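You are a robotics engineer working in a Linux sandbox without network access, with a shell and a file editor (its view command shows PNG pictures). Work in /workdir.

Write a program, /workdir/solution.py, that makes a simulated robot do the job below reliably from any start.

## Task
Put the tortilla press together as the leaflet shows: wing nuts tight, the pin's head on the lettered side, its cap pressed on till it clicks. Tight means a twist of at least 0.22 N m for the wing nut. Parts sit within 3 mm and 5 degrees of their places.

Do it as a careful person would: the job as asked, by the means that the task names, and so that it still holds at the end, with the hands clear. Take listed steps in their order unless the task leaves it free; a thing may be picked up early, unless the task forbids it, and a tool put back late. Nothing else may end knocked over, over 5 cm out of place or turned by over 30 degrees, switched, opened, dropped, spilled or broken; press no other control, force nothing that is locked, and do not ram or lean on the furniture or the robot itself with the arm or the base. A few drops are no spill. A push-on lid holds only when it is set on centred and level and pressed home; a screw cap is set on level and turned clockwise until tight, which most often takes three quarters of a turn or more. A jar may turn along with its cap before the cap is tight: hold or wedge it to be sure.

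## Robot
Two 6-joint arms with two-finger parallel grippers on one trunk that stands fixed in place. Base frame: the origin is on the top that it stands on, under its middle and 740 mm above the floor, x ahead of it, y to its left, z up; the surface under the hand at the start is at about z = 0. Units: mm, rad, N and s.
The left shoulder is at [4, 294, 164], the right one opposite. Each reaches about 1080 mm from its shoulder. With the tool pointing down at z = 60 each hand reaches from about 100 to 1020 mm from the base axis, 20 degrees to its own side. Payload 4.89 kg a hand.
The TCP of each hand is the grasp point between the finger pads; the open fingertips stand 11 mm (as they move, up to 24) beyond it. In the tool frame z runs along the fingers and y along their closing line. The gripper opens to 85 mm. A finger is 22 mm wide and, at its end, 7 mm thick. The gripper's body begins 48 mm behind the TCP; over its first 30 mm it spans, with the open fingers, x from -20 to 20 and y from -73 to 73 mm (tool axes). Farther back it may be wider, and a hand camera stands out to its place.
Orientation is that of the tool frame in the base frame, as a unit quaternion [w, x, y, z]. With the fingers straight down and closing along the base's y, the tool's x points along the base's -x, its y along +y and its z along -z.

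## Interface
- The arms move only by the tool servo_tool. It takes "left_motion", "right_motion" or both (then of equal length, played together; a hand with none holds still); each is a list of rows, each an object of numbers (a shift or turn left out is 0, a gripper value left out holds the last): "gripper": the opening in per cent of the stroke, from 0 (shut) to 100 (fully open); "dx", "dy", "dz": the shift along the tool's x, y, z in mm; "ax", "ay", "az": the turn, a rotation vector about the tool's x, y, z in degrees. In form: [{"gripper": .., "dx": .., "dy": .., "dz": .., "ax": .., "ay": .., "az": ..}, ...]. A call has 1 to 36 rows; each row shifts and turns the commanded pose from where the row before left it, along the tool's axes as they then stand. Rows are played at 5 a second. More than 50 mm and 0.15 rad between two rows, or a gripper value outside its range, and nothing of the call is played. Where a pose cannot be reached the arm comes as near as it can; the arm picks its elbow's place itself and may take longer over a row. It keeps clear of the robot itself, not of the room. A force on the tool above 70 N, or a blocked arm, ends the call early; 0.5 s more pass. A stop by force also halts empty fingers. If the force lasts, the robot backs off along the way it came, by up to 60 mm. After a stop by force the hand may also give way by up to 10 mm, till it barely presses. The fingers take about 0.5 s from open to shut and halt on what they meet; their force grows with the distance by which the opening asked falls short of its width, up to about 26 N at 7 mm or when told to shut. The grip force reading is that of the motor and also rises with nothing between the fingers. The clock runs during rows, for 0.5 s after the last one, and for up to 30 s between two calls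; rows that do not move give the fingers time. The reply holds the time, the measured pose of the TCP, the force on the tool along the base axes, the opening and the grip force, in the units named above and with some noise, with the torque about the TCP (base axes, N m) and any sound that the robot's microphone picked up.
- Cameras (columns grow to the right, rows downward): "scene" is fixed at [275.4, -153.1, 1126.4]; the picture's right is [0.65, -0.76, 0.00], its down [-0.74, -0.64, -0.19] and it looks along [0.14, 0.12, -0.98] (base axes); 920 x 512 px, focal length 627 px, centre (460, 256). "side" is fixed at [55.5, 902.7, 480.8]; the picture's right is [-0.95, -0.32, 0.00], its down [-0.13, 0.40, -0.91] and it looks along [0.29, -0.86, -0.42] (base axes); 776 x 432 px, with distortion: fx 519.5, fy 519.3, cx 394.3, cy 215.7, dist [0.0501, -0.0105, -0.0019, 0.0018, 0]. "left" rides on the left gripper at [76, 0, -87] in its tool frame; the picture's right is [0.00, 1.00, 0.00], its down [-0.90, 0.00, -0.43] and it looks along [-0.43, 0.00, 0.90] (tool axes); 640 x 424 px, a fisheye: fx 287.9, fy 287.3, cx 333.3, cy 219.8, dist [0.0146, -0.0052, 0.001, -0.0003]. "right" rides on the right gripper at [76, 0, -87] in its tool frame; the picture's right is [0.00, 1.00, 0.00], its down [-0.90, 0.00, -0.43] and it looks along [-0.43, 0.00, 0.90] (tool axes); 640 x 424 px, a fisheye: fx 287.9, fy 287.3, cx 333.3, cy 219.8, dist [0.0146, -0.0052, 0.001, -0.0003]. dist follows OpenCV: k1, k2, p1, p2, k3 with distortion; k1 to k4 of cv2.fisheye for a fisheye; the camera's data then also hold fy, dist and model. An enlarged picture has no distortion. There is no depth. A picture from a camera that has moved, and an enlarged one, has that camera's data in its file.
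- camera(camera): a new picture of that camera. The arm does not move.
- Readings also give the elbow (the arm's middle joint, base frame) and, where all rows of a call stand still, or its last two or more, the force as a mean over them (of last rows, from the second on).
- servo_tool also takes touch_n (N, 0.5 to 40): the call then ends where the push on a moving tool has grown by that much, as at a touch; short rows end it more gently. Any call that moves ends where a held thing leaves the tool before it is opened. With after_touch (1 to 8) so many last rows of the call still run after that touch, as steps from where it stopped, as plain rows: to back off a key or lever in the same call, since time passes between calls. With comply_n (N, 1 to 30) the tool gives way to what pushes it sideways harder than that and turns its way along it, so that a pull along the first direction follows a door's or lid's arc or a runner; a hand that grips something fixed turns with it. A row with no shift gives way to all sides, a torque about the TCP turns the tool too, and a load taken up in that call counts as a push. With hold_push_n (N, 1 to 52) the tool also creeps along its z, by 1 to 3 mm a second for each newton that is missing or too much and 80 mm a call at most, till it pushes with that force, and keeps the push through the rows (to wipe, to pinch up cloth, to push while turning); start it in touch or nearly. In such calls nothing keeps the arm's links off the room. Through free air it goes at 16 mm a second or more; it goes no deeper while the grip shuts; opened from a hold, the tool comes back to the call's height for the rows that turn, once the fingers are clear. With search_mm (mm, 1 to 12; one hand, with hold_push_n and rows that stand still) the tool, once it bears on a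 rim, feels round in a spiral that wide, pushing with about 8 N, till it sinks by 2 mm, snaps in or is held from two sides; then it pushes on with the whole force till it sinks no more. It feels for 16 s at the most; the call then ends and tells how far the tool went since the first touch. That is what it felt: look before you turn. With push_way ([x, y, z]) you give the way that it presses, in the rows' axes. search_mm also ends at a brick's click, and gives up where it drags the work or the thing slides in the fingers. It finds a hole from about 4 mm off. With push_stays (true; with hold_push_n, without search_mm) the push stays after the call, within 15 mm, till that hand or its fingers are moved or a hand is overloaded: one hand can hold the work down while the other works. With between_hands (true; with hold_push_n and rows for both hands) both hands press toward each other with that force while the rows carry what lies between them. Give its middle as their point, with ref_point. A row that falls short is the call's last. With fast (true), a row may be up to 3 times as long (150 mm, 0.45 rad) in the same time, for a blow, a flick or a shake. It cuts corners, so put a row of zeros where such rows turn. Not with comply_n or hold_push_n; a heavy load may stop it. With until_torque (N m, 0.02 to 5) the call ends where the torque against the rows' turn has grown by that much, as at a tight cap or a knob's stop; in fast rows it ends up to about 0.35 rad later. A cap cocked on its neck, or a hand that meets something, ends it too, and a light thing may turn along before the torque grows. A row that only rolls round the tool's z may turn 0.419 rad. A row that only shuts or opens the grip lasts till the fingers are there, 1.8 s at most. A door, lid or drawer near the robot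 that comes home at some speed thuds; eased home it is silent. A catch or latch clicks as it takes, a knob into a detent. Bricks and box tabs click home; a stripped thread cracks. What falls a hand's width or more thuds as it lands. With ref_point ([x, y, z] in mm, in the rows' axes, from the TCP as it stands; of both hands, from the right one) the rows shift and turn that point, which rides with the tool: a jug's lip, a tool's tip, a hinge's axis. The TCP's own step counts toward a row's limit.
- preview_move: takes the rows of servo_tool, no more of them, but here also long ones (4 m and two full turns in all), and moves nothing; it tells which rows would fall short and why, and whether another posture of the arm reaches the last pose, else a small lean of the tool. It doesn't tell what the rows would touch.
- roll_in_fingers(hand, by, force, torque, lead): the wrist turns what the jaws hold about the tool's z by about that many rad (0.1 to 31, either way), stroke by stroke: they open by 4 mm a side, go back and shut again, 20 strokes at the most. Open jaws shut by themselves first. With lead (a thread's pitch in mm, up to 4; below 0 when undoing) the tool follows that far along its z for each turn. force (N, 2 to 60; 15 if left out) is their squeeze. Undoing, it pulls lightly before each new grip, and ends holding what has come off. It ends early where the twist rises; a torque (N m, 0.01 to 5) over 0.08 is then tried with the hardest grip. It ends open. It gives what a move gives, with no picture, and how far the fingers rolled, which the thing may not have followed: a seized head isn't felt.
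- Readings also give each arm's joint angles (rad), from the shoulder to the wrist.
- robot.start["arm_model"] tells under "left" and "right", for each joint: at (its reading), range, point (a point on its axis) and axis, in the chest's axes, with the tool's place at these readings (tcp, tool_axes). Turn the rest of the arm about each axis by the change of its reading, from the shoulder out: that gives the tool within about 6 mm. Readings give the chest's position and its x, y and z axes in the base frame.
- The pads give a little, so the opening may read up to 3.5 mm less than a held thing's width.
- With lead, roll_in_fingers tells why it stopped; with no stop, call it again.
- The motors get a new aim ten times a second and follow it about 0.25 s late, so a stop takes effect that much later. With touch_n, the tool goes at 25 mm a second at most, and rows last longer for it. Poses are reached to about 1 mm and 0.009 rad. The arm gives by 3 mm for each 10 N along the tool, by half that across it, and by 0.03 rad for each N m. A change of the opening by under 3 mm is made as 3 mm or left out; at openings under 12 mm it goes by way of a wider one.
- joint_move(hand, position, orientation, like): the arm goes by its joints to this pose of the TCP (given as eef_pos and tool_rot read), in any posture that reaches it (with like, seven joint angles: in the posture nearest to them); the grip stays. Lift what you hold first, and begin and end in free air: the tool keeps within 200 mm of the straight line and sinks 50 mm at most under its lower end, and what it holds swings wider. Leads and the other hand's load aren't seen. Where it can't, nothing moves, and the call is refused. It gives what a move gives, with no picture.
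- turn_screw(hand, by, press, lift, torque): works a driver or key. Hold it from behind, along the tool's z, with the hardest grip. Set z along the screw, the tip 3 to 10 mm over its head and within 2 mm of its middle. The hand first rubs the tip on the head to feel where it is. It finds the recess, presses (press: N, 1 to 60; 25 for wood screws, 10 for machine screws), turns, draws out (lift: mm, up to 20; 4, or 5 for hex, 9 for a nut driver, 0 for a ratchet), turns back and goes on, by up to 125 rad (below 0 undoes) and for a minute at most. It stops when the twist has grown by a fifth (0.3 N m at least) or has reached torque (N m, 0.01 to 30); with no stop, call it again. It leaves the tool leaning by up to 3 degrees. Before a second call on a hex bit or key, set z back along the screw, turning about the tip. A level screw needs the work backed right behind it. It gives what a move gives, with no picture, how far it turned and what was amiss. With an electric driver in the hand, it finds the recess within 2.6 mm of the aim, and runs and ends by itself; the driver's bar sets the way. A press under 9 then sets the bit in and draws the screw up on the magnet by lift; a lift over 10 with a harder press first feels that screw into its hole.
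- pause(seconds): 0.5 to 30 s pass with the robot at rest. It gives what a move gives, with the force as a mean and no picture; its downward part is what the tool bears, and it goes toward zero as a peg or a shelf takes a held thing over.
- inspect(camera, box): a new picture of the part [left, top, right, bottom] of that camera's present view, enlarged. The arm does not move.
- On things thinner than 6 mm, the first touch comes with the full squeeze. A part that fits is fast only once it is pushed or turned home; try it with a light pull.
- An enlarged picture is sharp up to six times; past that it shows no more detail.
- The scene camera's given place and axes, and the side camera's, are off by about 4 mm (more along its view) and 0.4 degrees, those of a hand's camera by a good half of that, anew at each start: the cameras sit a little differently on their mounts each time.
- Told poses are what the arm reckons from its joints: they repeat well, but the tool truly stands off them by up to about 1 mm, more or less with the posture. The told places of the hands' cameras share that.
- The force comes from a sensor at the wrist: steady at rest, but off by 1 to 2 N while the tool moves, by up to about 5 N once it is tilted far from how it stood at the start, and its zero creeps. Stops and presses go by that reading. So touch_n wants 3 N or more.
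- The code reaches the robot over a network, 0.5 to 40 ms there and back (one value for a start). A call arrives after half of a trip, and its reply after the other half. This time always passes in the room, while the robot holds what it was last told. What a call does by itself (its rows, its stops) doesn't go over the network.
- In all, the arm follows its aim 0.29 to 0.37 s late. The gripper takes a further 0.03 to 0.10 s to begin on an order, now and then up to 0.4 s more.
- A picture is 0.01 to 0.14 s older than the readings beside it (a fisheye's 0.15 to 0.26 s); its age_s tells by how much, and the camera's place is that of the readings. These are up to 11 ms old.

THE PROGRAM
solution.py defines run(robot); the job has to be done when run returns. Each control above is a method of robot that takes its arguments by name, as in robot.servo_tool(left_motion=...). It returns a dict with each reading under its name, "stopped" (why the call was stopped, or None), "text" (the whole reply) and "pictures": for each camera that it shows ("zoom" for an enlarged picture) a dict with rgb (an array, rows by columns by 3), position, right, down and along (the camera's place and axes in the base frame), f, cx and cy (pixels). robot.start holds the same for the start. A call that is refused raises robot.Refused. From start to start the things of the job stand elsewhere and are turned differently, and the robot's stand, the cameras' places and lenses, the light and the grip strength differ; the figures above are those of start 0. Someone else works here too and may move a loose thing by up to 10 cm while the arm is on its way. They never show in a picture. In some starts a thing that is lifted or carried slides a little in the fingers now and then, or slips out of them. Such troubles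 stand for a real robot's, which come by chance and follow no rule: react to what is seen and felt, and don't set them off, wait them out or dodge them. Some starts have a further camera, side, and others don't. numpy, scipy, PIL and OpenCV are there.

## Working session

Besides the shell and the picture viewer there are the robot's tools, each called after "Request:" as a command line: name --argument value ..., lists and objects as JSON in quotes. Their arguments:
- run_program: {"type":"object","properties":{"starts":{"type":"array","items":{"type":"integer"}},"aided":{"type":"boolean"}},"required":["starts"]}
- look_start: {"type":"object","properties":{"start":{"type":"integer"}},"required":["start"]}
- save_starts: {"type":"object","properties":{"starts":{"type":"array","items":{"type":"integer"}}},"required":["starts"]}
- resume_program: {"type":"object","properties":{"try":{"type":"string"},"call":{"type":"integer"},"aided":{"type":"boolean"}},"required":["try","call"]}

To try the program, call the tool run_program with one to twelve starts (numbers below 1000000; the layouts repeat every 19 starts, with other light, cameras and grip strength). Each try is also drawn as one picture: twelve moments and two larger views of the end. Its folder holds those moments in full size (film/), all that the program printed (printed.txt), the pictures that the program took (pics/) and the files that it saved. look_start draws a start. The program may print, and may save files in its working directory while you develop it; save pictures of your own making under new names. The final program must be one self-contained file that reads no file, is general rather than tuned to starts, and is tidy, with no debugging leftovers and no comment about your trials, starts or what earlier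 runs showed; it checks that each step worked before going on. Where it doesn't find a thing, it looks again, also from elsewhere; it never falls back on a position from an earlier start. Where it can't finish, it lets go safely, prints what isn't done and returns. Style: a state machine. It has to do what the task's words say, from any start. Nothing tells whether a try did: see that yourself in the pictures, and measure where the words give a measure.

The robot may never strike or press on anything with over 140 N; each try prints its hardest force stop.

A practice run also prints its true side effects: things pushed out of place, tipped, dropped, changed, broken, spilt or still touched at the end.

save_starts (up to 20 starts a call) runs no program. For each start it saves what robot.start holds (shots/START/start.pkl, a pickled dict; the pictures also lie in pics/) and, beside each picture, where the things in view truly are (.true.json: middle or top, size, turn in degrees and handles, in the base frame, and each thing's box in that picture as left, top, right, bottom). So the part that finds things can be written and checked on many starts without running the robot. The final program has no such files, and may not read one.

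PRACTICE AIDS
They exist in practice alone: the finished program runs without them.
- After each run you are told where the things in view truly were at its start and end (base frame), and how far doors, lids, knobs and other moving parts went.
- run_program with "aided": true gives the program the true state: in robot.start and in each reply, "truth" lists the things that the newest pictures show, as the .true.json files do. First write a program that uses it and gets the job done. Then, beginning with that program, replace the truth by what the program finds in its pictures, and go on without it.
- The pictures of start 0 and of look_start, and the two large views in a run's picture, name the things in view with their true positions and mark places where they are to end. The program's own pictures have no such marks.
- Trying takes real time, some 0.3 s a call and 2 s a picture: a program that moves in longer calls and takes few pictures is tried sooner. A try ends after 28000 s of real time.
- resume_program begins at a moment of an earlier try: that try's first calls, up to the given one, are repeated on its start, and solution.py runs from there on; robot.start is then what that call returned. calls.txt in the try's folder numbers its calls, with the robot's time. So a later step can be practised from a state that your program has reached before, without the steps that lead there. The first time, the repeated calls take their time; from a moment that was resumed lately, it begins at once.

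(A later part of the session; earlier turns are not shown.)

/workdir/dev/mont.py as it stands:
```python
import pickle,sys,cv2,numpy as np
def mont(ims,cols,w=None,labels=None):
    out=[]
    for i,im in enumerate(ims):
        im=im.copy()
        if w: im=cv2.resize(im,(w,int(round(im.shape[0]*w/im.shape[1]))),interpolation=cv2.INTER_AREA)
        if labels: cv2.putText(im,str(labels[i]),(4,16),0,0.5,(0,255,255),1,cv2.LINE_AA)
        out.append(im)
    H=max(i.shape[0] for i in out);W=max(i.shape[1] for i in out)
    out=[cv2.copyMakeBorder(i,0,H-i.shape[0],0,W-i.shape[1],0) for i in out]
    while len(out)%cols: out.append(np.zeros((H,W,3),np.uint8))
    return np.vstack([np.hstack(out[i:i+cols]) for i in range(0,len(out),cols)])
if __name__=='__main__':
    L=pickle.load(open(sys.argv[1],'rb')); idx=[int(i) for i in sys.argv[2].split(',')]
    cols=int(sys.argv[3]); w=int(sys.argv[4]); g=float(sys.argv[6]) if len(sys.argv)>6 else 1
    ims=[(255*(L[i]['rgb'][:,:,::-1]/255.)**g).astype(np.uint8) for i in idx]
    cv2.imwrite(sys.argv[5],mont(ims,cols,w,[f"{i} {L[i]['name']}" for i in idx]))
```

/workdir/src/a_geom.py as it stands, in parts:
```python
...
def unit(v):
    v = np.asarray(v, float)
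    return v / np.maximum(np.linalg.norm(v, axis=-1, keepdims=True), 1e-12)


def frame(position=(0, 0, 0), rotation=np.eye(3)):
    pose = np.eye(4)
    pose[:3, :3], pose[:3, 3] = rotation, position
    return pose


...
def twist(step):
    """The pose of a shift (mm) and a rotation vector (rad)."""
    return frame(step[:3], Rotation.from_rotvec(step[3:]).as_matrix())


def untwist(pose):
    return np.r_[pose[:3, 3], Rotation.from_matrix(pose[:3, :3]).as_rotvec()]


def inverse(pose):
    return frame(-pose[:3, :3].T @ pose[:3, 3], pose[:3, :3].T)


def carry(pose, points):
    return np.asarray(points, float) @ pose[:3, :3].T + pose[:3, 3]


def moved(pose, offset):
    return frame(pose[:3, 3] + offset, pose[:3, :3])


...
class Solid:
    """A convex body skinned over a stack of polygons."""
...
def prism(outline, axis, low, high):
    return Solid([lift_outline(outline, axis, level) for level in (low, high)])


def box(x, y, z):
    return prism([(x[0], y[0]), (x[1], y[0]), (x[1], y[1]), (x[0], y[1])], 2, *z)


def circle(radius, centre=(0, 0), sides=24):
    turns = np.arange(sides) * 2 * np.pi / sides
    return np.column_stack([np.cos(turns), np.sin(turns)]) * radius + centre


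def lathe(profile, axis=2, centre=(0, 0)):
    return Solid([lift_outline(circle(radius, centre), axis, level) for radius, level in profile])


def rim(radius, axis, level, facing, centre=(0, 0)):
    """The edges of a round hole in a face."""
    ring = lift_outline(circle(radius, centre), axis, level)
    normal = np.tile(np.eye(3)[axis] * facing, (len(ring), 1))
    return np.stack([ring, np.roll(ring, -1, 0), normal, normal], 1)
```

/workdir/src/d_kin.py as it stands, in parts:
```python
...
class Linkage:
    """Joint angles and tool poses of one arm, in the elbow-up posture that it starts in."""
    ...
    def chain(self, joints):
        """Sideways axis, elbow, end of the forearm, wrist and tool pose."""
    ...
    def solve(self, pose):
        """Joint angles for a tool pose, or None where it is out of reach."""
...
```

```bash
cd /workdir/dev; cat > m7.py <<'EOF'
import io,contextlib
with contextlib.redirect_stdout(io.StringIO()): from m5 import *
p=S(15,'scene')
print('floor line',hit(p,(600,262),-740),hit(p,(915,490),-740),'table corner',hit(p,(480,62)),hit(p,(648,202)),hit(p,(380,503)))
for u in((690,47),(700,35),(919,200),(735,45)):
    d=ray(p,u); print(u,[(p['position']+d*(y-p['position'][1])/d[1]).round() for y in(-600,-650,-700)])
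p=S(15,'side')
for u in((517,30),(770,32)):
    d=ray(p,u); print(u,[(p['position']+d*(y-p['position'][1])/d[1]).round() for y in(-600,-650,-700)])
EOF
python3 m7.py
```

```text
floor line [-148. -703. -740.] [-1758.  -831.  -740.] table corner [ 692. -665.    0.] [ -88. -633.    0.] [-91. 564.  -0.]
(690, 47) [array([  83., -600.,  545.]), array([  90., -650.,  504.]), array([  97., -700.,  462.])]
(700, 35) [array([  80., -600.,  577.]), array([  87., -650.,  537.]), array([  94., -700.,  498.])]
(919, 200) [array([-408., -600.,  544.]), array([-432., -650.,  502.]), array([-457., -700.,  460.])]
(735, 45) [array([  16., -600.,  597.]), array([  19., -650.,  559.]), array([  21., -700.,  521.])]
(517, 30) [array([  34., -600.,  352.]), array([  33., -650.,  348.]), array([  31., -700.,  343.])]
(770, 32) [array([-623., -600.,  359.]), array([-644., -650.,  354.]), array([-666., -700.,  350.])]
```

```bash
cd /workdir; cat >> src/a_geom.py <<'EOF'


def slab(x, y, z, radius):
    """A box with rounded edges."""
    quarter = np.radians([0, 22.5, 45, 67.5, 90])
    hubs = [(x[1] - radius, y[1] - radius), (x[0] + radius, y[1] - radius),
            (x[0] + radius, y[0] + radius), (x[1] - radius, y[0] + radius)]

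    def ring(bulge, level):
        return [(a + bulge * np.cos(t + k * np.pi / 2), b + bulge * np.sin(t + k * np.pi / 2), level)
                for k, (a, b) in enumerate(hubs) for t in quarter]

    profile = [(radius * np.sin(t), radius * (1 - np.cos(t))) for t in np.radians([11, 34, 56, 79])]
    return Solid([ring(bulge, z[0] + rise) for bulge, rise in profile]
                 + [ring(bulge, z[1] - rise) for bulge, rise in profile[::-1]])


def arc(centre, radius, first, last, count):
    turns = np.radians(np.linspace(first, last, count))
    return list(np.column_stack([np.cos(turns), np.sin(turns)]) * radius + centre)


class Shape:
    """A rigid thing made of convex solids, with points spread along its edges."""

    def __init__(self, solids, holes=(), spacing=1.0):
        self.solids = solids
        edges = np.concatenate([solid.edges for solid in solids] + list(holes))
        spans = edges[:, 1] - edges[:, 0]
        lengths = np.linalg.norm(spans, axis=1)
        counts = np.maximum(1, np.round(lengths / spacing)).astype(int)
        index = np.repeat(np.arange(len(edges)), counts)
        share = np.concatenate([(np.arange(count) + 0.5) / count for count in counts])
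        points = edges[index, 0] + spans[index] * share[:, None]
        one, two = edges[index, 2], edges[index, 3]
        bend = np.sum(one * two, 1)
        crease = bend < np.cos(np.radians(28))
        seam = np.zeros(len(points), bool)
        for a, b in ((one, two), (two, one)):
            seam |= (self.depth(points + 0.3 * a - 0.1 * b) < 0) & (self.depth(points + 0.3 * a + 0.1 * b) >= 0)
        keep = ~(crease & seam) & (self.depth(points) > -0.2)
        self.points, self.one, self.two = points[keep], one[keep], two[keep]
        self.tangents = unit(spans)[index][keep]
        self.weights = (lengths / counts)[index][keep]
        self.crease = (crease | (bend > 1 - 1e-9))[keep]
        self.corners = np.vstack([solid.corners for solid in solids])
        self.centre = (self.corners.min(0) + self.corners.max(0)) / 2
        self.radius = np.linalg.norm(self.corners - self.centre, axis=1).max()
        _, first = np.unique(np.round(self.points / (3 * spacing)), axis=0, return_index=True)
        self.skin = self.points[first]

    def depth(self, points):
        return np.min([solid.depth(points) for solid in self.solids], 0)

    def outline(self, eye):
        """Indices of the edge points that can be seen from the eye."""
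        rays = eye - self.points
        one, two = np.sum(rays * self.one, 1) > 0, np.sum(rays * self.two, 1) > 0
        index = np.flatnonzero((one != two) | (self.crease & one))
        return index[~self.hides(self.points[index], eye, -0.15)]

    def hides(self, points, eye, margin):
        return np.any([solid.hides(points, eye, margin) for solid in self.solids], 0)
EOF
cat > src/b_shapes.py <<'EOF'


# ---------------------------------------------------------------- the parts (mm)

SIDES = (1, -1)
BASE_TOP = 24.0
STUD_X, STUD_Y, STUD_TOP = 134.0, 56.0, 60.0
AXLE_X = 110.0
PIVOT_X, PIVOT_Z = -128.0, 92.0
POST_HALF = 31.0
BAR_X = -104.5
BLOCK_HOLE = 13.0
BLOCK_TOP = BASE_TOP + 24.0
PIN_HEAD, PIN_LENGTH = 16.0, 91.0
CAP_HEIGHT = 16.5
BOARD_TOP = 10.0


def span(side, near, far):
    return sorted((side * near, side * far))


def base_shape():
    """Origin under the middle, x toward the studs, the lettering on the -y side."""
    cheek = [(-148, BASE_TOP), (-110, BASE_TOP), (-110, 104), (-118, 112), (-140, 112), (-148, 104)]
    stud = [(3, BASE_TOP), (3, STUD_TOP - 1.2), (2, STUD_TOP)]
    solids = [slab((-150, 150), (-95, 95), (0, BASE_TOP), 2.7),
              box((-148, -110), (-13, 13), (BASE_TOP, 80)), box((-148, -140.5), (-13, 13), (80, 92))]
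    solids += [prism(cheek, 1, *span(side, 13, POST_HALF)) for side in SIDES]
    solids += [lathe(stud, 2, (STUD_X, side * STUD_Y)) for side in SIDES]
    holes = [rim(4.7, 1, side * level, side * facing, (PIVOT_X, PIVOT_Z))
             for side in SIDES for level, facing in ((POST_HALF, 1), (13, -1))]
    return Shape(solids, holes, 2.0)


def plate_shape():
    """Origin under the middle of the axle, x from the bar toward the axle."""
    return Shape([slab((-210, -25), (-90, 90), (0, 18), 2.0),
                  box((BAR_X - 12, BAR_X + 12), (-70, 70), (18, 56)),
                  prism([(-28, 0)] + arc((0, 9), 9, -90, 90, 11) + [(-28, 18)], 1, -40, 40),
                  lathe([(4, -66), (4, 66)], 1, (0, 9))], spacing=2.0)


def block_shape():
    """Origin in the middle, x toward the hole, the notch below."""
    return Shape([box((-26, 26), (-12, 12), (1.5, 11.8)), box((-26, -15.75), (-12, 12), (-11.8, 1.5)),
                  box((-6.25, 26), (-12, 12), (-11.8, 1.5))],
                 [rim(3.7, 2, side * 11.8, side, (BLOCK_HOLE, 0)) for side in SIDES])


def washer_shape():
    return Shape([lathe([(10, -1), (10, 1)])], [rim(3.5, 2, side, side) for side in SIDES], 0.7)


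def nut_shape():
    """Origin under the hub, the wings along x."""
    wing = np.array([(5.6, 1.2), (12, 3.1), (18, 11.3), (18, 17.3), (15.1, 20), (10.4, 19.3), (5.5, 8.8)])
    return Shape([lathe([(7, 0), (7, 8.4), (6.45, 9)])] + [prism(wing * (side, 1), 1, -1.8, 1.8) for side in SIDES],
                 [rim(3.8, 2, 9, 1), rim(3.8, 2, 0, -1)], 0.7)


def lever_shape():
    """Origin in the hole, x toward the handle."""
    return Shape([prism([(250, -12), (250, 12)] + arc((0, 0), 12, 90, 270, 13), 1, -11, 11)],
                 [rim(4.6, 1, side * 11, side) for side in SIDES], 1.5)


def pin_shape():
    """Origin on the head's outer face, z toward the tip."""
    return Shape([lathe([(8, 0), (11, 3), (11, PIN_HEAD - 2), (9.2, PIN_HEAD)]),
                  lathe([(4, PIN_HEAD), (4, PIN_LENGTH - 2.8), (2.2, PIN_LENGTH)])], spacing=0.8)


def cap_shape():
    """Origin in the mouth, z toward the closed end."""
    return Shape([lathe([(10, 0), (10, CAP_HEIGHT - 3), (7, CAP_HEIGHT)])], [rim(5.5, 2, 0, -1)], 0.7)


def fittings_board_shape():
    """The board with two ridges for the washers and two cradles for the pin."""
    solids = [slab((-110, 110), (-120, 120), (0, BOARD_TOP), 1.5)]
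    solids += [box((x - 4, x + 4), (0, 40), (BOARD_TOP, 18)) for x in (-60, 0)]
    for y in (-6, 29):
        solids += [box((50, 80), (y - 4, y + 4), (BOARD_TOP, 17))]
        solids += [box(np.add(65, span(side, 4.6, 9.8)), (y - 4, y + 4), (17, 22)) for side in SIDES]
    return Shape(solids, spacing=2.0)


SHAPES = {
    "base": base_shape(), "plate": plate_shape(), "block": block_shape(), "washer": washer_shape(),
    "nut": nut_shape(), "lever": lever_shape(), "pin": pin_shape(), "cap": cap_shape(),
    "fittings board": fittings_board_shape(),
    "plate board": Shape([slab((-145, 145), (-140, 140), (0, BOARD_TOP), 1.5)], spacing=3.0),
    "leaflet": Shape([prism([(0, 0), (193, 0), (193, 265)], 1, -210, 210)], spacing=4.0),
}


# ---------------------------------------------------------------- the gripper, in the tool frame

STROKE = 85.0
CAMERA_MOUNT = frame((76, 0, -87), np.array([[0, 1, 0], [-0.9025, 0, -0.4307], [-0.4307, 0, 0.9025]]).T)


def fingertip(width):
    """How far the fingertips stand beyond the TCP at this opening."""
    return float(np.sqrt(57.15 ** 2 - (width / 2 - 5.6) ** 2)) - 32.7


def finger_pads(width):
    half, tip = width / 2, fingertip(width)
    pad = [(-11, tip - 37.4), (11, tip - 37.4)] + arc((6, tip - 5), 5, 0, 90, 5) + arc((-6, tip - 5), 5, 90, 180, 5)
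    return [prism(pad, 1, *span(side, half + 0.15, half + 6.8)) for side in SIDES]


def finger_links(width):
    half, tip = width / 2, fingertip(width)
    wide = 65 + 0.2 * half
    link = np.array([(half, tip - 38), (half + 26, tip - 40), (half + 33, tip - 46), (wide, -60 - 0.6 * half),
                     (wide, -75 - 0.5 * half), (38, -100), (0, -100), (0, -48)])
    return ([box((-7.5, 7.5), span(side, half + 6.8, half + 14), (tip - 40, tip - 6.5)) for side in SIDES]
            + [prism(link * (side, 1), 0, -18, 18) for side in SIDES])


HOUSING = Shape([lathe([(38, -142), (38, -100)]), box((36, 101), (-20, 20), (-120, -83)),
                 box((-56, -30), (-18, 18), (-122, -84))], spacing=3.0)


@lru_cache(maxsize=None)
def jaws(width):
    """The fingers at a whole number of mm, and points all over the hand."""
    fingers = Shape(finger_pads(width) + finger_links(width), spacing=3.0)
    tips = Shape(finger_pads(width), spacing=0.7).skin
    return fingers, np.vstack([tips[tips[:, 2] > fingertip(width) - 16], fingers.points, HOUSING.skin])
EOF
sed -i '1i from functools import lru_cache\nfrom itertools import product\n' src/a_geom.py
cat > src/c_vision.py <<'EOF'


# ---------------------------------------------------------------- fitting shapes to pictures

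DIRECTIONS = 8


def tones(rgb, blur):
    """Logarithmic brightness, redness and yellowness."""
    level = np.log(cv2.GaussianBlur(rgb.astype(np.float32), (0, 0), blur) + 12)
    return np.dstack([level.mean(2), 1.5 * (level[..., 0] - level[..., 1]), level[..., 1] - level[..., 2]])


def edge_maps(image, window=11):
    """Contrast of the crisp edges across each direction, and the level of the grain."""
    gx, gy = cv2.Sobel(image, -1, 1, 0, scale=1 / 8), cv2.Sobel(image, -1, 0, 1, scale=1 / 8)
    xx, xy, yy = (gx * gx).sum(2), (gx * gy).sum(2), (gy * gy).sum(2)
    maps = []
    for t in np.arange(DIRECTIONS) * np.pi / DIRECTIONS:
        across = float(np.cos(t) ** 2) * xx + float(np.sin(2 * t)) * xy + float(np.sin(t) ** 2) * yy
        sharp = np.sqrt(np.maximum(0, across - 1.5 * (xx + yy - across)))
        maps.append(cv2.morphologyEx(sharp, cv2.MORPH_TOPHAT, np.ones((window, window), np.uint8)))
    return np.array(maps), float(np.sqrt(np.median(xx + yy)))


def direction_bins(normals):
    return np.round(np.arctan2(normals[:, 1], normals[:, 0]) * DIRECTIONS / np.pi).astype(int) % DIRECTIONS


class View:
    """An enlarged picture with its camera's pose and what may stand in the way."""

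    def __init__(self, picture, pose, blockers=()):
        self.rgb, self.pose, self.blockers = picture["rgb"], pose, blockers
        self.focal = picture["f"]
        self.centre = np.array([picture["cx"], picture["cy"]]) - 0.5
        self.size = np.array(self.rgb.shape[1::-1])

    @cached_property
    def edges(self):
        return edge_maps(tones(self.rgb, 1.2))

    def strength(self, contrast):
        grain = self.edges[1]
        return np.clip((contrast - 0.8 * grain) / (0.004 + 1.5 * grain), 0, 1)

    def project(self, points):
        local = carry(inverse(self.pose), points)
        return local[..., :2] / np.maximum(local[..., 2:], 1e-3) * self.focal + self.centre

    def scale(self, point):
        """Pixels to a mm at this point."""
        return self.focal / max(carry(inverse(self.pose), point)[2], 20.0)

    def ray(self, pixel):
        return self.pose[:3, :3] @ unit(np.append((pixel - self.centre) / self.focal, 1))

    def covered(self, points, thing):
        hidden = np.zeros(len(points), bool)
        for owner, shape, pose, margin in self.blockers:
            if owner is None or owner is not thing:
                back = inverse(pose)
                hidden |= shape.hides(carry(back, points), carry(back, self.pose[:3, 3]), margin)
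        return hidden

    def outline(self, shape, pose, thing=None, blocked=True):
        """The shape's edge points in sight: index, pixel and direction across the edge."""
        index = shape.outline(carry(inverse(pose), self.pose[:3, 3]))
        points = carry(pose, shape.points[index])
        pixels = self.project(points)
        along = self.project(points + 0.1 * shape.tangents[index] @ pose[:3, :3].T) - pixels
        keep = ((pixels > 3) & (pixels < self.size - 4)).all(1)
        keep &= np.linalg.norm(along, axis=1) > 0.03 * self.scale(carry(pose, shape.centre))
        if blocked:
            keep[keep] = ~self.covered(points[keep], thing)
        return index[keep], pixels[keep], unit(along[keep])[:, ::-1] * (1, -1)

    def nearest_edges(self, pixels, normals, reach):
        """Offset (px) to the likeliest edge across each point, and its strength."""
        steps = np.arange(-reach - 1, reach + 2)
        stack = self.edges[0].reshape(-1, self.size[0])
        rows = direction_bins(normals)[:, None] * self.size[1]
        profile = 0
        for aside in (-2, 0, 2):
            spots = (pixels + aside * normals[:, ::-1] * (1, -1))[:, None] + steps[:, None] * normals[:, None]
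            spots = np.clip(spots, 0, self.size - 1.01)
            profile = profile + cv2.remap(stack, spots[..., 0].astype(np.float32),
                                          (spots[..., 1] + rows).astype(np.float32), cv2.INTER_LINEAR) / 3
        before, middle, after = profile[:, :-2], profile[:, 1:-1], profile[:, 2:]
        peaks = np.where((middle >= after) & (middle > before), middle, 0)
        merit = (self.strength(peaks) + 0.3 * peaks / (peaks + 0.03)) * np.exp(-(steps[1:-1] / reach) ** 2)
        pick = np.arange(len(pixels)), merit.argmax(1)
        curve = np.minimum(before[pick] - 2 * middle[pick] + after[pick], -1e-9)
        offset = steps[1:-1][pick[1]] + np.clip(0.5 * (before[pick] - after[pick]) / curve, -0.5, 0.5)
        return offset, self.strength(peaks[pick])


def refine(sights, pose, pivot, spread, reaches=(2.5, 1.5, 1.0, 0.6), thing=None, prior=None):
    """Move the pose till the edges of each (shape, view) lie on those of the picture.

    The spread says how far, in mm and degrees about the pivot's axes, it may stray from the prior.
    """
    prior = pose if prior is None else prior
    stiffness = 1 / np.r_[spread[:3], np.radians(spread[3:])] ** 2
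    back = inverse(pivot)
    for reach in reaches:
        slopes, misses, trust = [], [], []
        for shape, view in sights:
            index, pixels, normals = view.outline(shape, pose, thing)
            if len(index) < 4:
                continue
            points = carry(back @ pose, shape.points[index])
            scale = view.scale(carry(pivot, points.mean(0)))
            offset, strength = view.nearest_edges(pixels, normals, max(3, round(reach * scale)))
            moves = [np.tile(axis, (len(points), 1)) for axis in (X, Y, Z)]
            moves += [np.cross(axis, points) for axis in (X, Y, Z)]
            slopes.append(np.column_stack(
                [np.sum((view.project(carry(pivot, points + 1e-3 * move)) - pixels) * normals, 1) for move in moves])
                / (1e-3 * scale))
            misses.append(offset / scale)
            weights = shape.weights[index]
            trust.append(strength * weights * 1500 / max(weights.sum(), 60))
        if not slopes:
            break
        slopes, misses, trust = np.vstack(slopes), np.concatenate(misses), np.concatenate(trust)
        strayed = untwist(back @ pose @ inverse(prior) @ pivot)
        step = np.zeros(6)
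        for width in reach * np.array([1, 0.7, 0.5, 0.4, 0.35, 0.35]):
            weighted = slopes.T * trust / (1 + ((slopes @ step - misses) / width) ** 2) ** 2
            step = np.linalg.solve(weighted @ slopes + np.diag(stiffness), weighted @ misses - stiffness * strayed)
        pose = pivot @ twist(step) @ back @ pose
    return pose


def support(shape, pose, views, thing=None, slack=0.35):
    """The share of the shape's edges in sight that the pictures bear out."""
    found, total = 0.0, 5.0
    for view in views:
        index, pixels, normals = view.outline(shape, pose, thing)
        if len(index):
            width = max(1.3, slack * view.scale(carry(pose, shape.points[index].mean(0))))
            offset, strength = view.nearest_edges(pixels, normals, int(1.5 * width + 2))
            found += shape.weights[index] @ (strength * np.exp(-(offset / width) ** 4))
            total += shape.weights[index].sum()
    return found / total


def slide(shape, poses, views, reach, thing=None, grid=0.8):
    """Shift each pose, all about the same middle, to where it matches best; best ones first."""
    middle = carry(poses[0], shape.centre)
    offsets = np.stack(np.meshgrid(*[np.arange(-round(r / grid / k), round(r / grid / k) + 1) * grid * k
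                                     for r, k in zip(reach, (1, 1, 2))]), -1).reshape(-1, 3)
    tables = []
    for view in views:
        zoom = min(1.0, 1 / (grid * view.scale(middle)))
        cells = np.round((view.project(middle + offsets) - view.project(middle)) * zoom).astype(int)
        border = int(np.abs(cells).max()) + 1
        kernel = np.ones((2 * round(0.7 / zoom) + 1,) * 2, np.uint8)
        maps = [cv2.resize(cv2.dilate(view.strength(cv2.blur(m, (3, 3))), kernel), None, fx=zoom, fy=zoom,
                           interpolation=cv2.INTER_AREA) for m in view.edges[0]]
        maps = np.pad([cv2.GaussianBlur(m, (0, 0), 0.7) for m in maps], ((0, 0), (border,) * 2, (border,) * 2))
        windows = np.lib.stride_tricks.sliding_window_view(maps, (2 * border + 1,) * 2, (1, 2))
        tables.append((view, zoom, cells + border, windows))
    ranked = []
    for pose in poses:
        found, total = np.zeros(len(offsets)), 5.0
        for view, zoom, cells, windows in tables:
            index, pixels, normals = view.outline(shape, pose, thing, blocked=len(poses) == 1)
            some = slice(None, None, len(index) // 150 + 1)
            x, y = np.minimum((pixels[some] + 0.5) * zoom, np.array(windows.shape[2:0:-1]) - 1).astype(int).T
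            weights = shape.weights[index[some]].astype(np.float32) * some.step
            table = np.tensordot(weights, windows[direction_bins(normals[some]), y, x], 1)
            found += table[cells[:, 1], cells[:, 0]]
            total += weights.sum()
        best = found.argmax()
        ranked.append((found[best] / total, moved(pose, offsets[best])))
    return [pose for _, pose in sorted(ranked, key=lambda entry: -entry[0])]
EOF
sed -i 's/from functools import lru_cache/from functools import cached_property, lru_cache/' src/a_geom.py
cat >> src/d_kin.py <<'EOF'

    def capsules(self, joints):
        """The links from the foot to the flange, as rows of two end points and a radius."""
        side, elbow, end, wrist, tool = self.chain(joints)
        inward = side * np.sign(self.shoulder_offset)
        knee = end + self.wrist_offset * side
        links = [(self.foot * (1, 1, 0.3), self.foot, 68), (self.foot, self.foot + 150 * inward, 64),
                 (self.foot + 138 * inward, elbow + 138 * inward, 52), (elbow + 150 * inward, elbow + 12 * inward, 62),
                 (elbow + 7 * inward, end + 7 * inward, 46), (end, knee, 46),
                 (knee + 0.15 * (knee - wrist), wrist, 44), (wrist - 15 * tool[:3, 2], wrist + 110 * tool[:3, 2], 42)]
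        return np.array([np.r_[a, b, radius] for a, b, radius in links]), tool


def beads(capsules):
    """Balls that fill the capsules: rows of a middle and a radius."""
    share = np.linspace(0, 1, 8)[:, None, None]
    middles = capsules[:, :3] + share * (capsules[:, 3:6] - capsules[:, :3])
    return np.column_stack([middles.reshape(-1, 3), np.tile(capsules[:, 6], len(share))])


def separation(balls, capsules):
    """The least distance between any ball and any capsule."""
    start, line = capsules[:, :3], capsules[:, 3:6] - capsules[:, :3]
    offsets = balls[:, None, :3] - start
    share = np.clip(np.sum(offsets * line, 2) / np.sum(line * line, 1), 0, 1)
    return float((np.linalg.norm(offsets - share[..., None] * line, axis=2) - balls[:, 3:] - capsules[:, 6]).min())
EOF
cat > dev/lib.py <<'EOF'
import glob,pickle,json,sys,os,time
sys.path.insert(0,'/workdir/dev')
exec(compile(''.join(open(f).read() for f in sorted(glob.glob('/workdir/src/*.py'))),'all','exec'))
from mont import mont
def start(s): return pickle.load(open(f'/workdir/shots/{s}/start.pkl','rb'))
def campose(p):
    R=np.column_stack([p['right'],p['down'],p['along']]); u,_,v=np.linalg.svd(R); return frame(p['position'],u@v)
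def draw(view,items,g=.7):
    im=np.ascontiguousarray((255*(view.rgb[:,:,::-1]/255.)**g).astype(np.uint8))
    for it in items:
        shape,pose=it[:2]; thing=it[2] if len(it)>2 else None
        for u in view.outline(shape,pose,thing)[1]: cv2.circle(im,tuple(int(v) for v in u*16),14,(0,255,0),-1,cv2.LINE_AA,4)
    return im
EOF
cd dev; cat > t1.py <<'EOF'
from lib import *
ims=[]
for s,c in((16,'scene'),(14,'scene'),(15,'scene'),(7,'side')):
    st=start(s); p=st['pictures'][c]; v=View(p,campose(p)); im=p['rgb'][:,:,::-1].copy()
    for h in('left','right'):
        K=Linkage(st['arm_model'][h],np.array(st['chest position'])); C,T=K.capsules(np.delete(st[h+'_joint angles'],2))
        m=np.zeros(im.shape[:2],np.uint8)
        for cp in C:
            m[:]=0
            for t in np.linspace(0,1,40):
                P=cp[:3]+t*(cp[3:6]-cp[:3]); cv2.circle(m,tuple(int(x) for x in v.project(P)),int(cp[6]*v.scale(P)),255,-1)
            cv2.drawContours(im,cv2.findContours(m,0,1)[0],-1,(0,255,0),1)
        for u in v.project(carry(T,jaws(85)[1]))[::3]: cv2.circle(im,tuple(int(x) for x in u),0,(0,255,255))
    ims.append(im)
cv2.imwrite('../my/a.png',mont(ims,2,800)); print(len(jaws(85)[1]),{k:(len(s.points),len(s.skin)) for k,s in SHAPES.items()})
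EOF
time python3 t1.py
```

```text
1058 {'base': (6030, 795), 'plate': (4584, 555), 'block': (592, 194), 'washer': (312, 48), 'nut': (824, 254), 'lever': (1021, 321), 'pin': (3192, 516), 'cap': (912, 284), 'fittings board': (4456, 608), 'plate board': (3316, 380), 'leaflet': (707, 245)}
real	0m0.575s
user	0m0.808s
sys	0m0.053s
```

View /workdir/my/a.png

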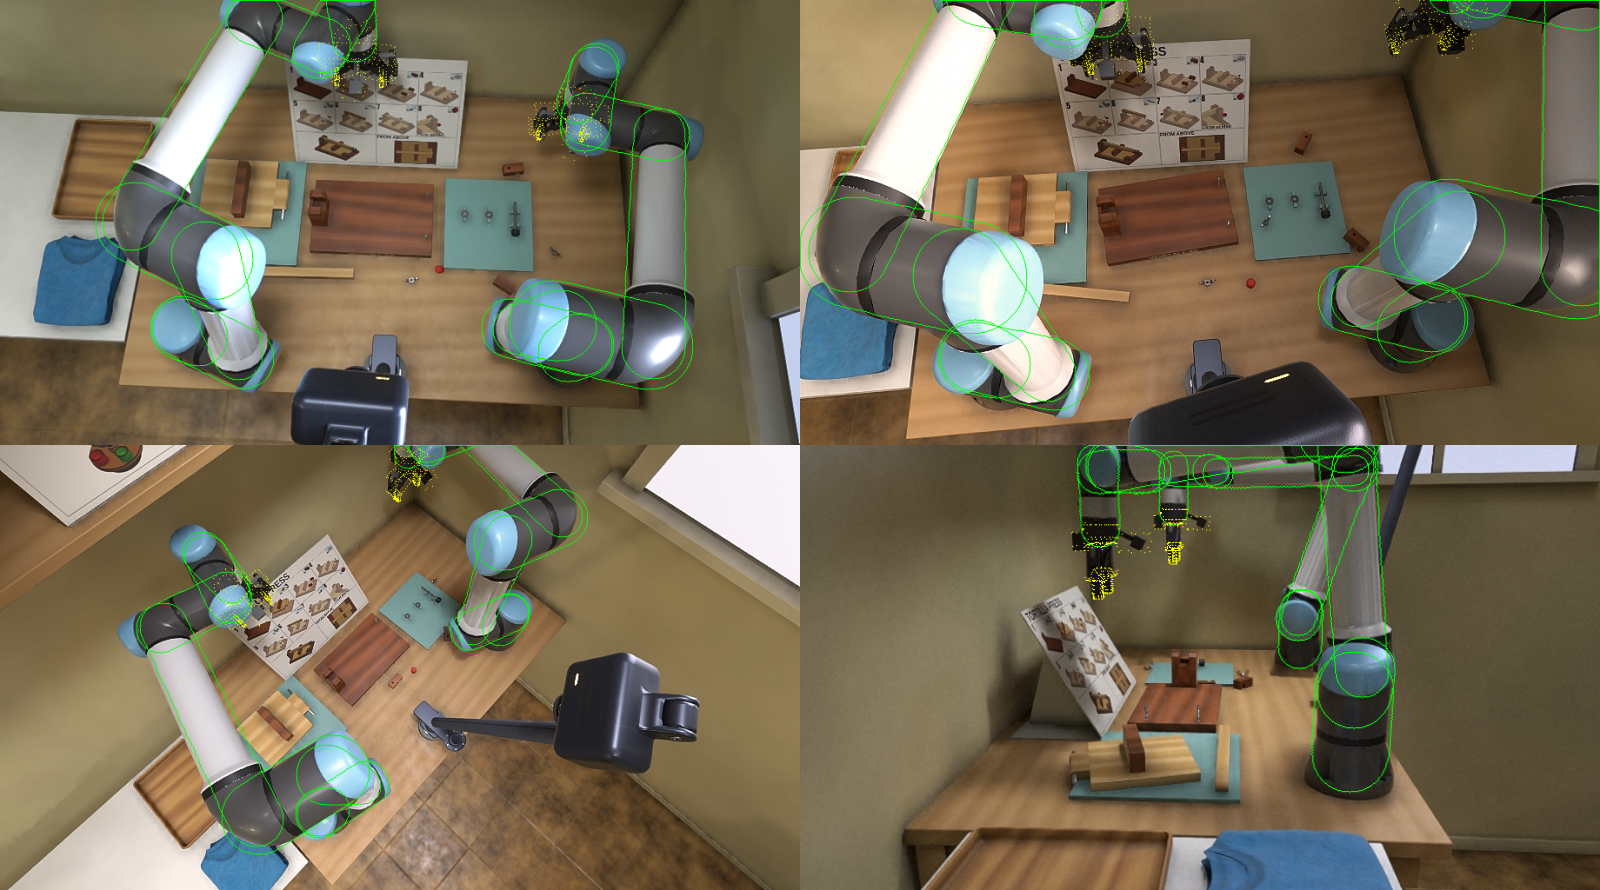

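```bash
cd /workdir; ls -la . src dev runs; wc -l src/* dev/*.py
```

```text
.:
total 48
drwxr-xr-x  9 agent agent 4096 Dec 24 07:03 .
drwxr-xr-x 22 root  root  4096 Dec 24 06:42 ..
drwxr-xr-x  2 agent agent 4096 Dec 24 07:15 dev
drwxr-xr-x  2 agent agent 4096 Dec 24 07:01 my
drwxr-xr-x  2 agent agent 4096 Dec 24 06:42 pics
drwxr-xr-x  5 agent agent 4096 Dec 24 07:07 runs
drwxr-xr-x 21 agent agent 4096 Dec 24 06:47 shots
-rw-r--r--  1 agent agent 5425 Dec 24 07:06 solution.py
drwxr-xr-x  2 agent agent 4096 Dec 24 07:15 src
drwxr-xr-x  3 agent agent 4096 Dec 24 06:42 start0

dev:
total 76
drwxr-xr-x 2 agent agent 4096 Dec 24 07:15 .
drwxr-xr-x 9 agent agent 4096 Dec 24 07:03 ..
-rw-r--r-- 1 agent agent 1257 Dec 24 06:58 ex1.py
-rw-r--r-- 1 agent agent 2061 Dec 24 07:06 ex2.py
-rw-r--r-- 1 agent agent 3364 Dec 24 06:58 ex_base.py
-rw-r--r-- 1 agent agent  729 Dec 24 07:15 lib.py
-rw-r--r-- 1 agent agent 1336 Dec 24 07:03 m1.py
-rw-r--r-- 1 agent agent 3451 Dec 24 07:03 m2.py
-rw-r--r-- 1 agent agent  664 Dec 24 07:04 m3.py
-rw-r--r-- 1 agent agent 2616 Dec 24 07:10 m4.py
-rw-r--r-- 1 agent agent 1407 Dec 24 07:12 m5.py
-rw-r--r-- 1 agent agent 1246 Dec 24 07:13 m6.py
-rw-r--r-- 1 agent agent  531 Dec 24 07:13 m7.py
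-rw-r--r-- 1 agent agent 5919 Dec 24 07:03 meas.py
-rw-r--r-- 1 agent agent 1008 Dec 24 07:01 mont.py
-rw-r--r-- 1 agent agent 2231 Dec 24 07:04 par.pkl
-rw-r--r-- 1 agent agent 3137 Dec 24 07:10 par2.pkl
-rw-r--r-- 1 agent agent  905 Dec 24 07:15 t1.py

runs:
total 20
drwxr-xr-x 5 agent agent 4096 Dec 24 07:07 .
drwxr-xr-x 9 agent agent 4096 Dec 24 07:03 ..
drwxr-xr-x 4 agent agent 4096 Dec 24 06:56 002_start0
drwxr-xr-x 4 agent agent 4096 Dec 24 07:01 003_start0
drwxr-xr-x 4 agent agent 4096 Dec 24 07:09 004_start0

src:
total 44
drwxr-xr-x 2 agent agent 4096 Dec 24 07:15 .
drwxr-xr-x 9 agent agent 4096 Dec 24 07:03 ..
-rw-r--r-- 1 agent agent 7602 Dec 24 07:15 a_geom.py
-rw-r--r-- 1 agent agent 5658 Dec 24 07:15 b_shapes.py
-rw-r--r-- 1 agent agent 9202 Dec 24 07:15 c_vision.py
-rw-r--r-- 1 agent agent 4760 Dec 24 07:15 d_kin.py
  193 src/a_geom.py
  133 src/b_shapes.py
  177 src/c_vision.py
   87 src/d_kin.py
   26 dev/ex1.py
   44 dev/ex2.py
   64 dev/ex_base.py
   13 dev/lib.py
   17 dev/m1.py
   46 dev/m2.py
   10 dev/m3.py
   35 dev/m4.py
   22 dev/m5.py
   20 dev/m6.py
    9 dev/m7.py
  104 dev/meas.py
   17 dev/mont.py
   15 dev/t1.py
 1032 total
```

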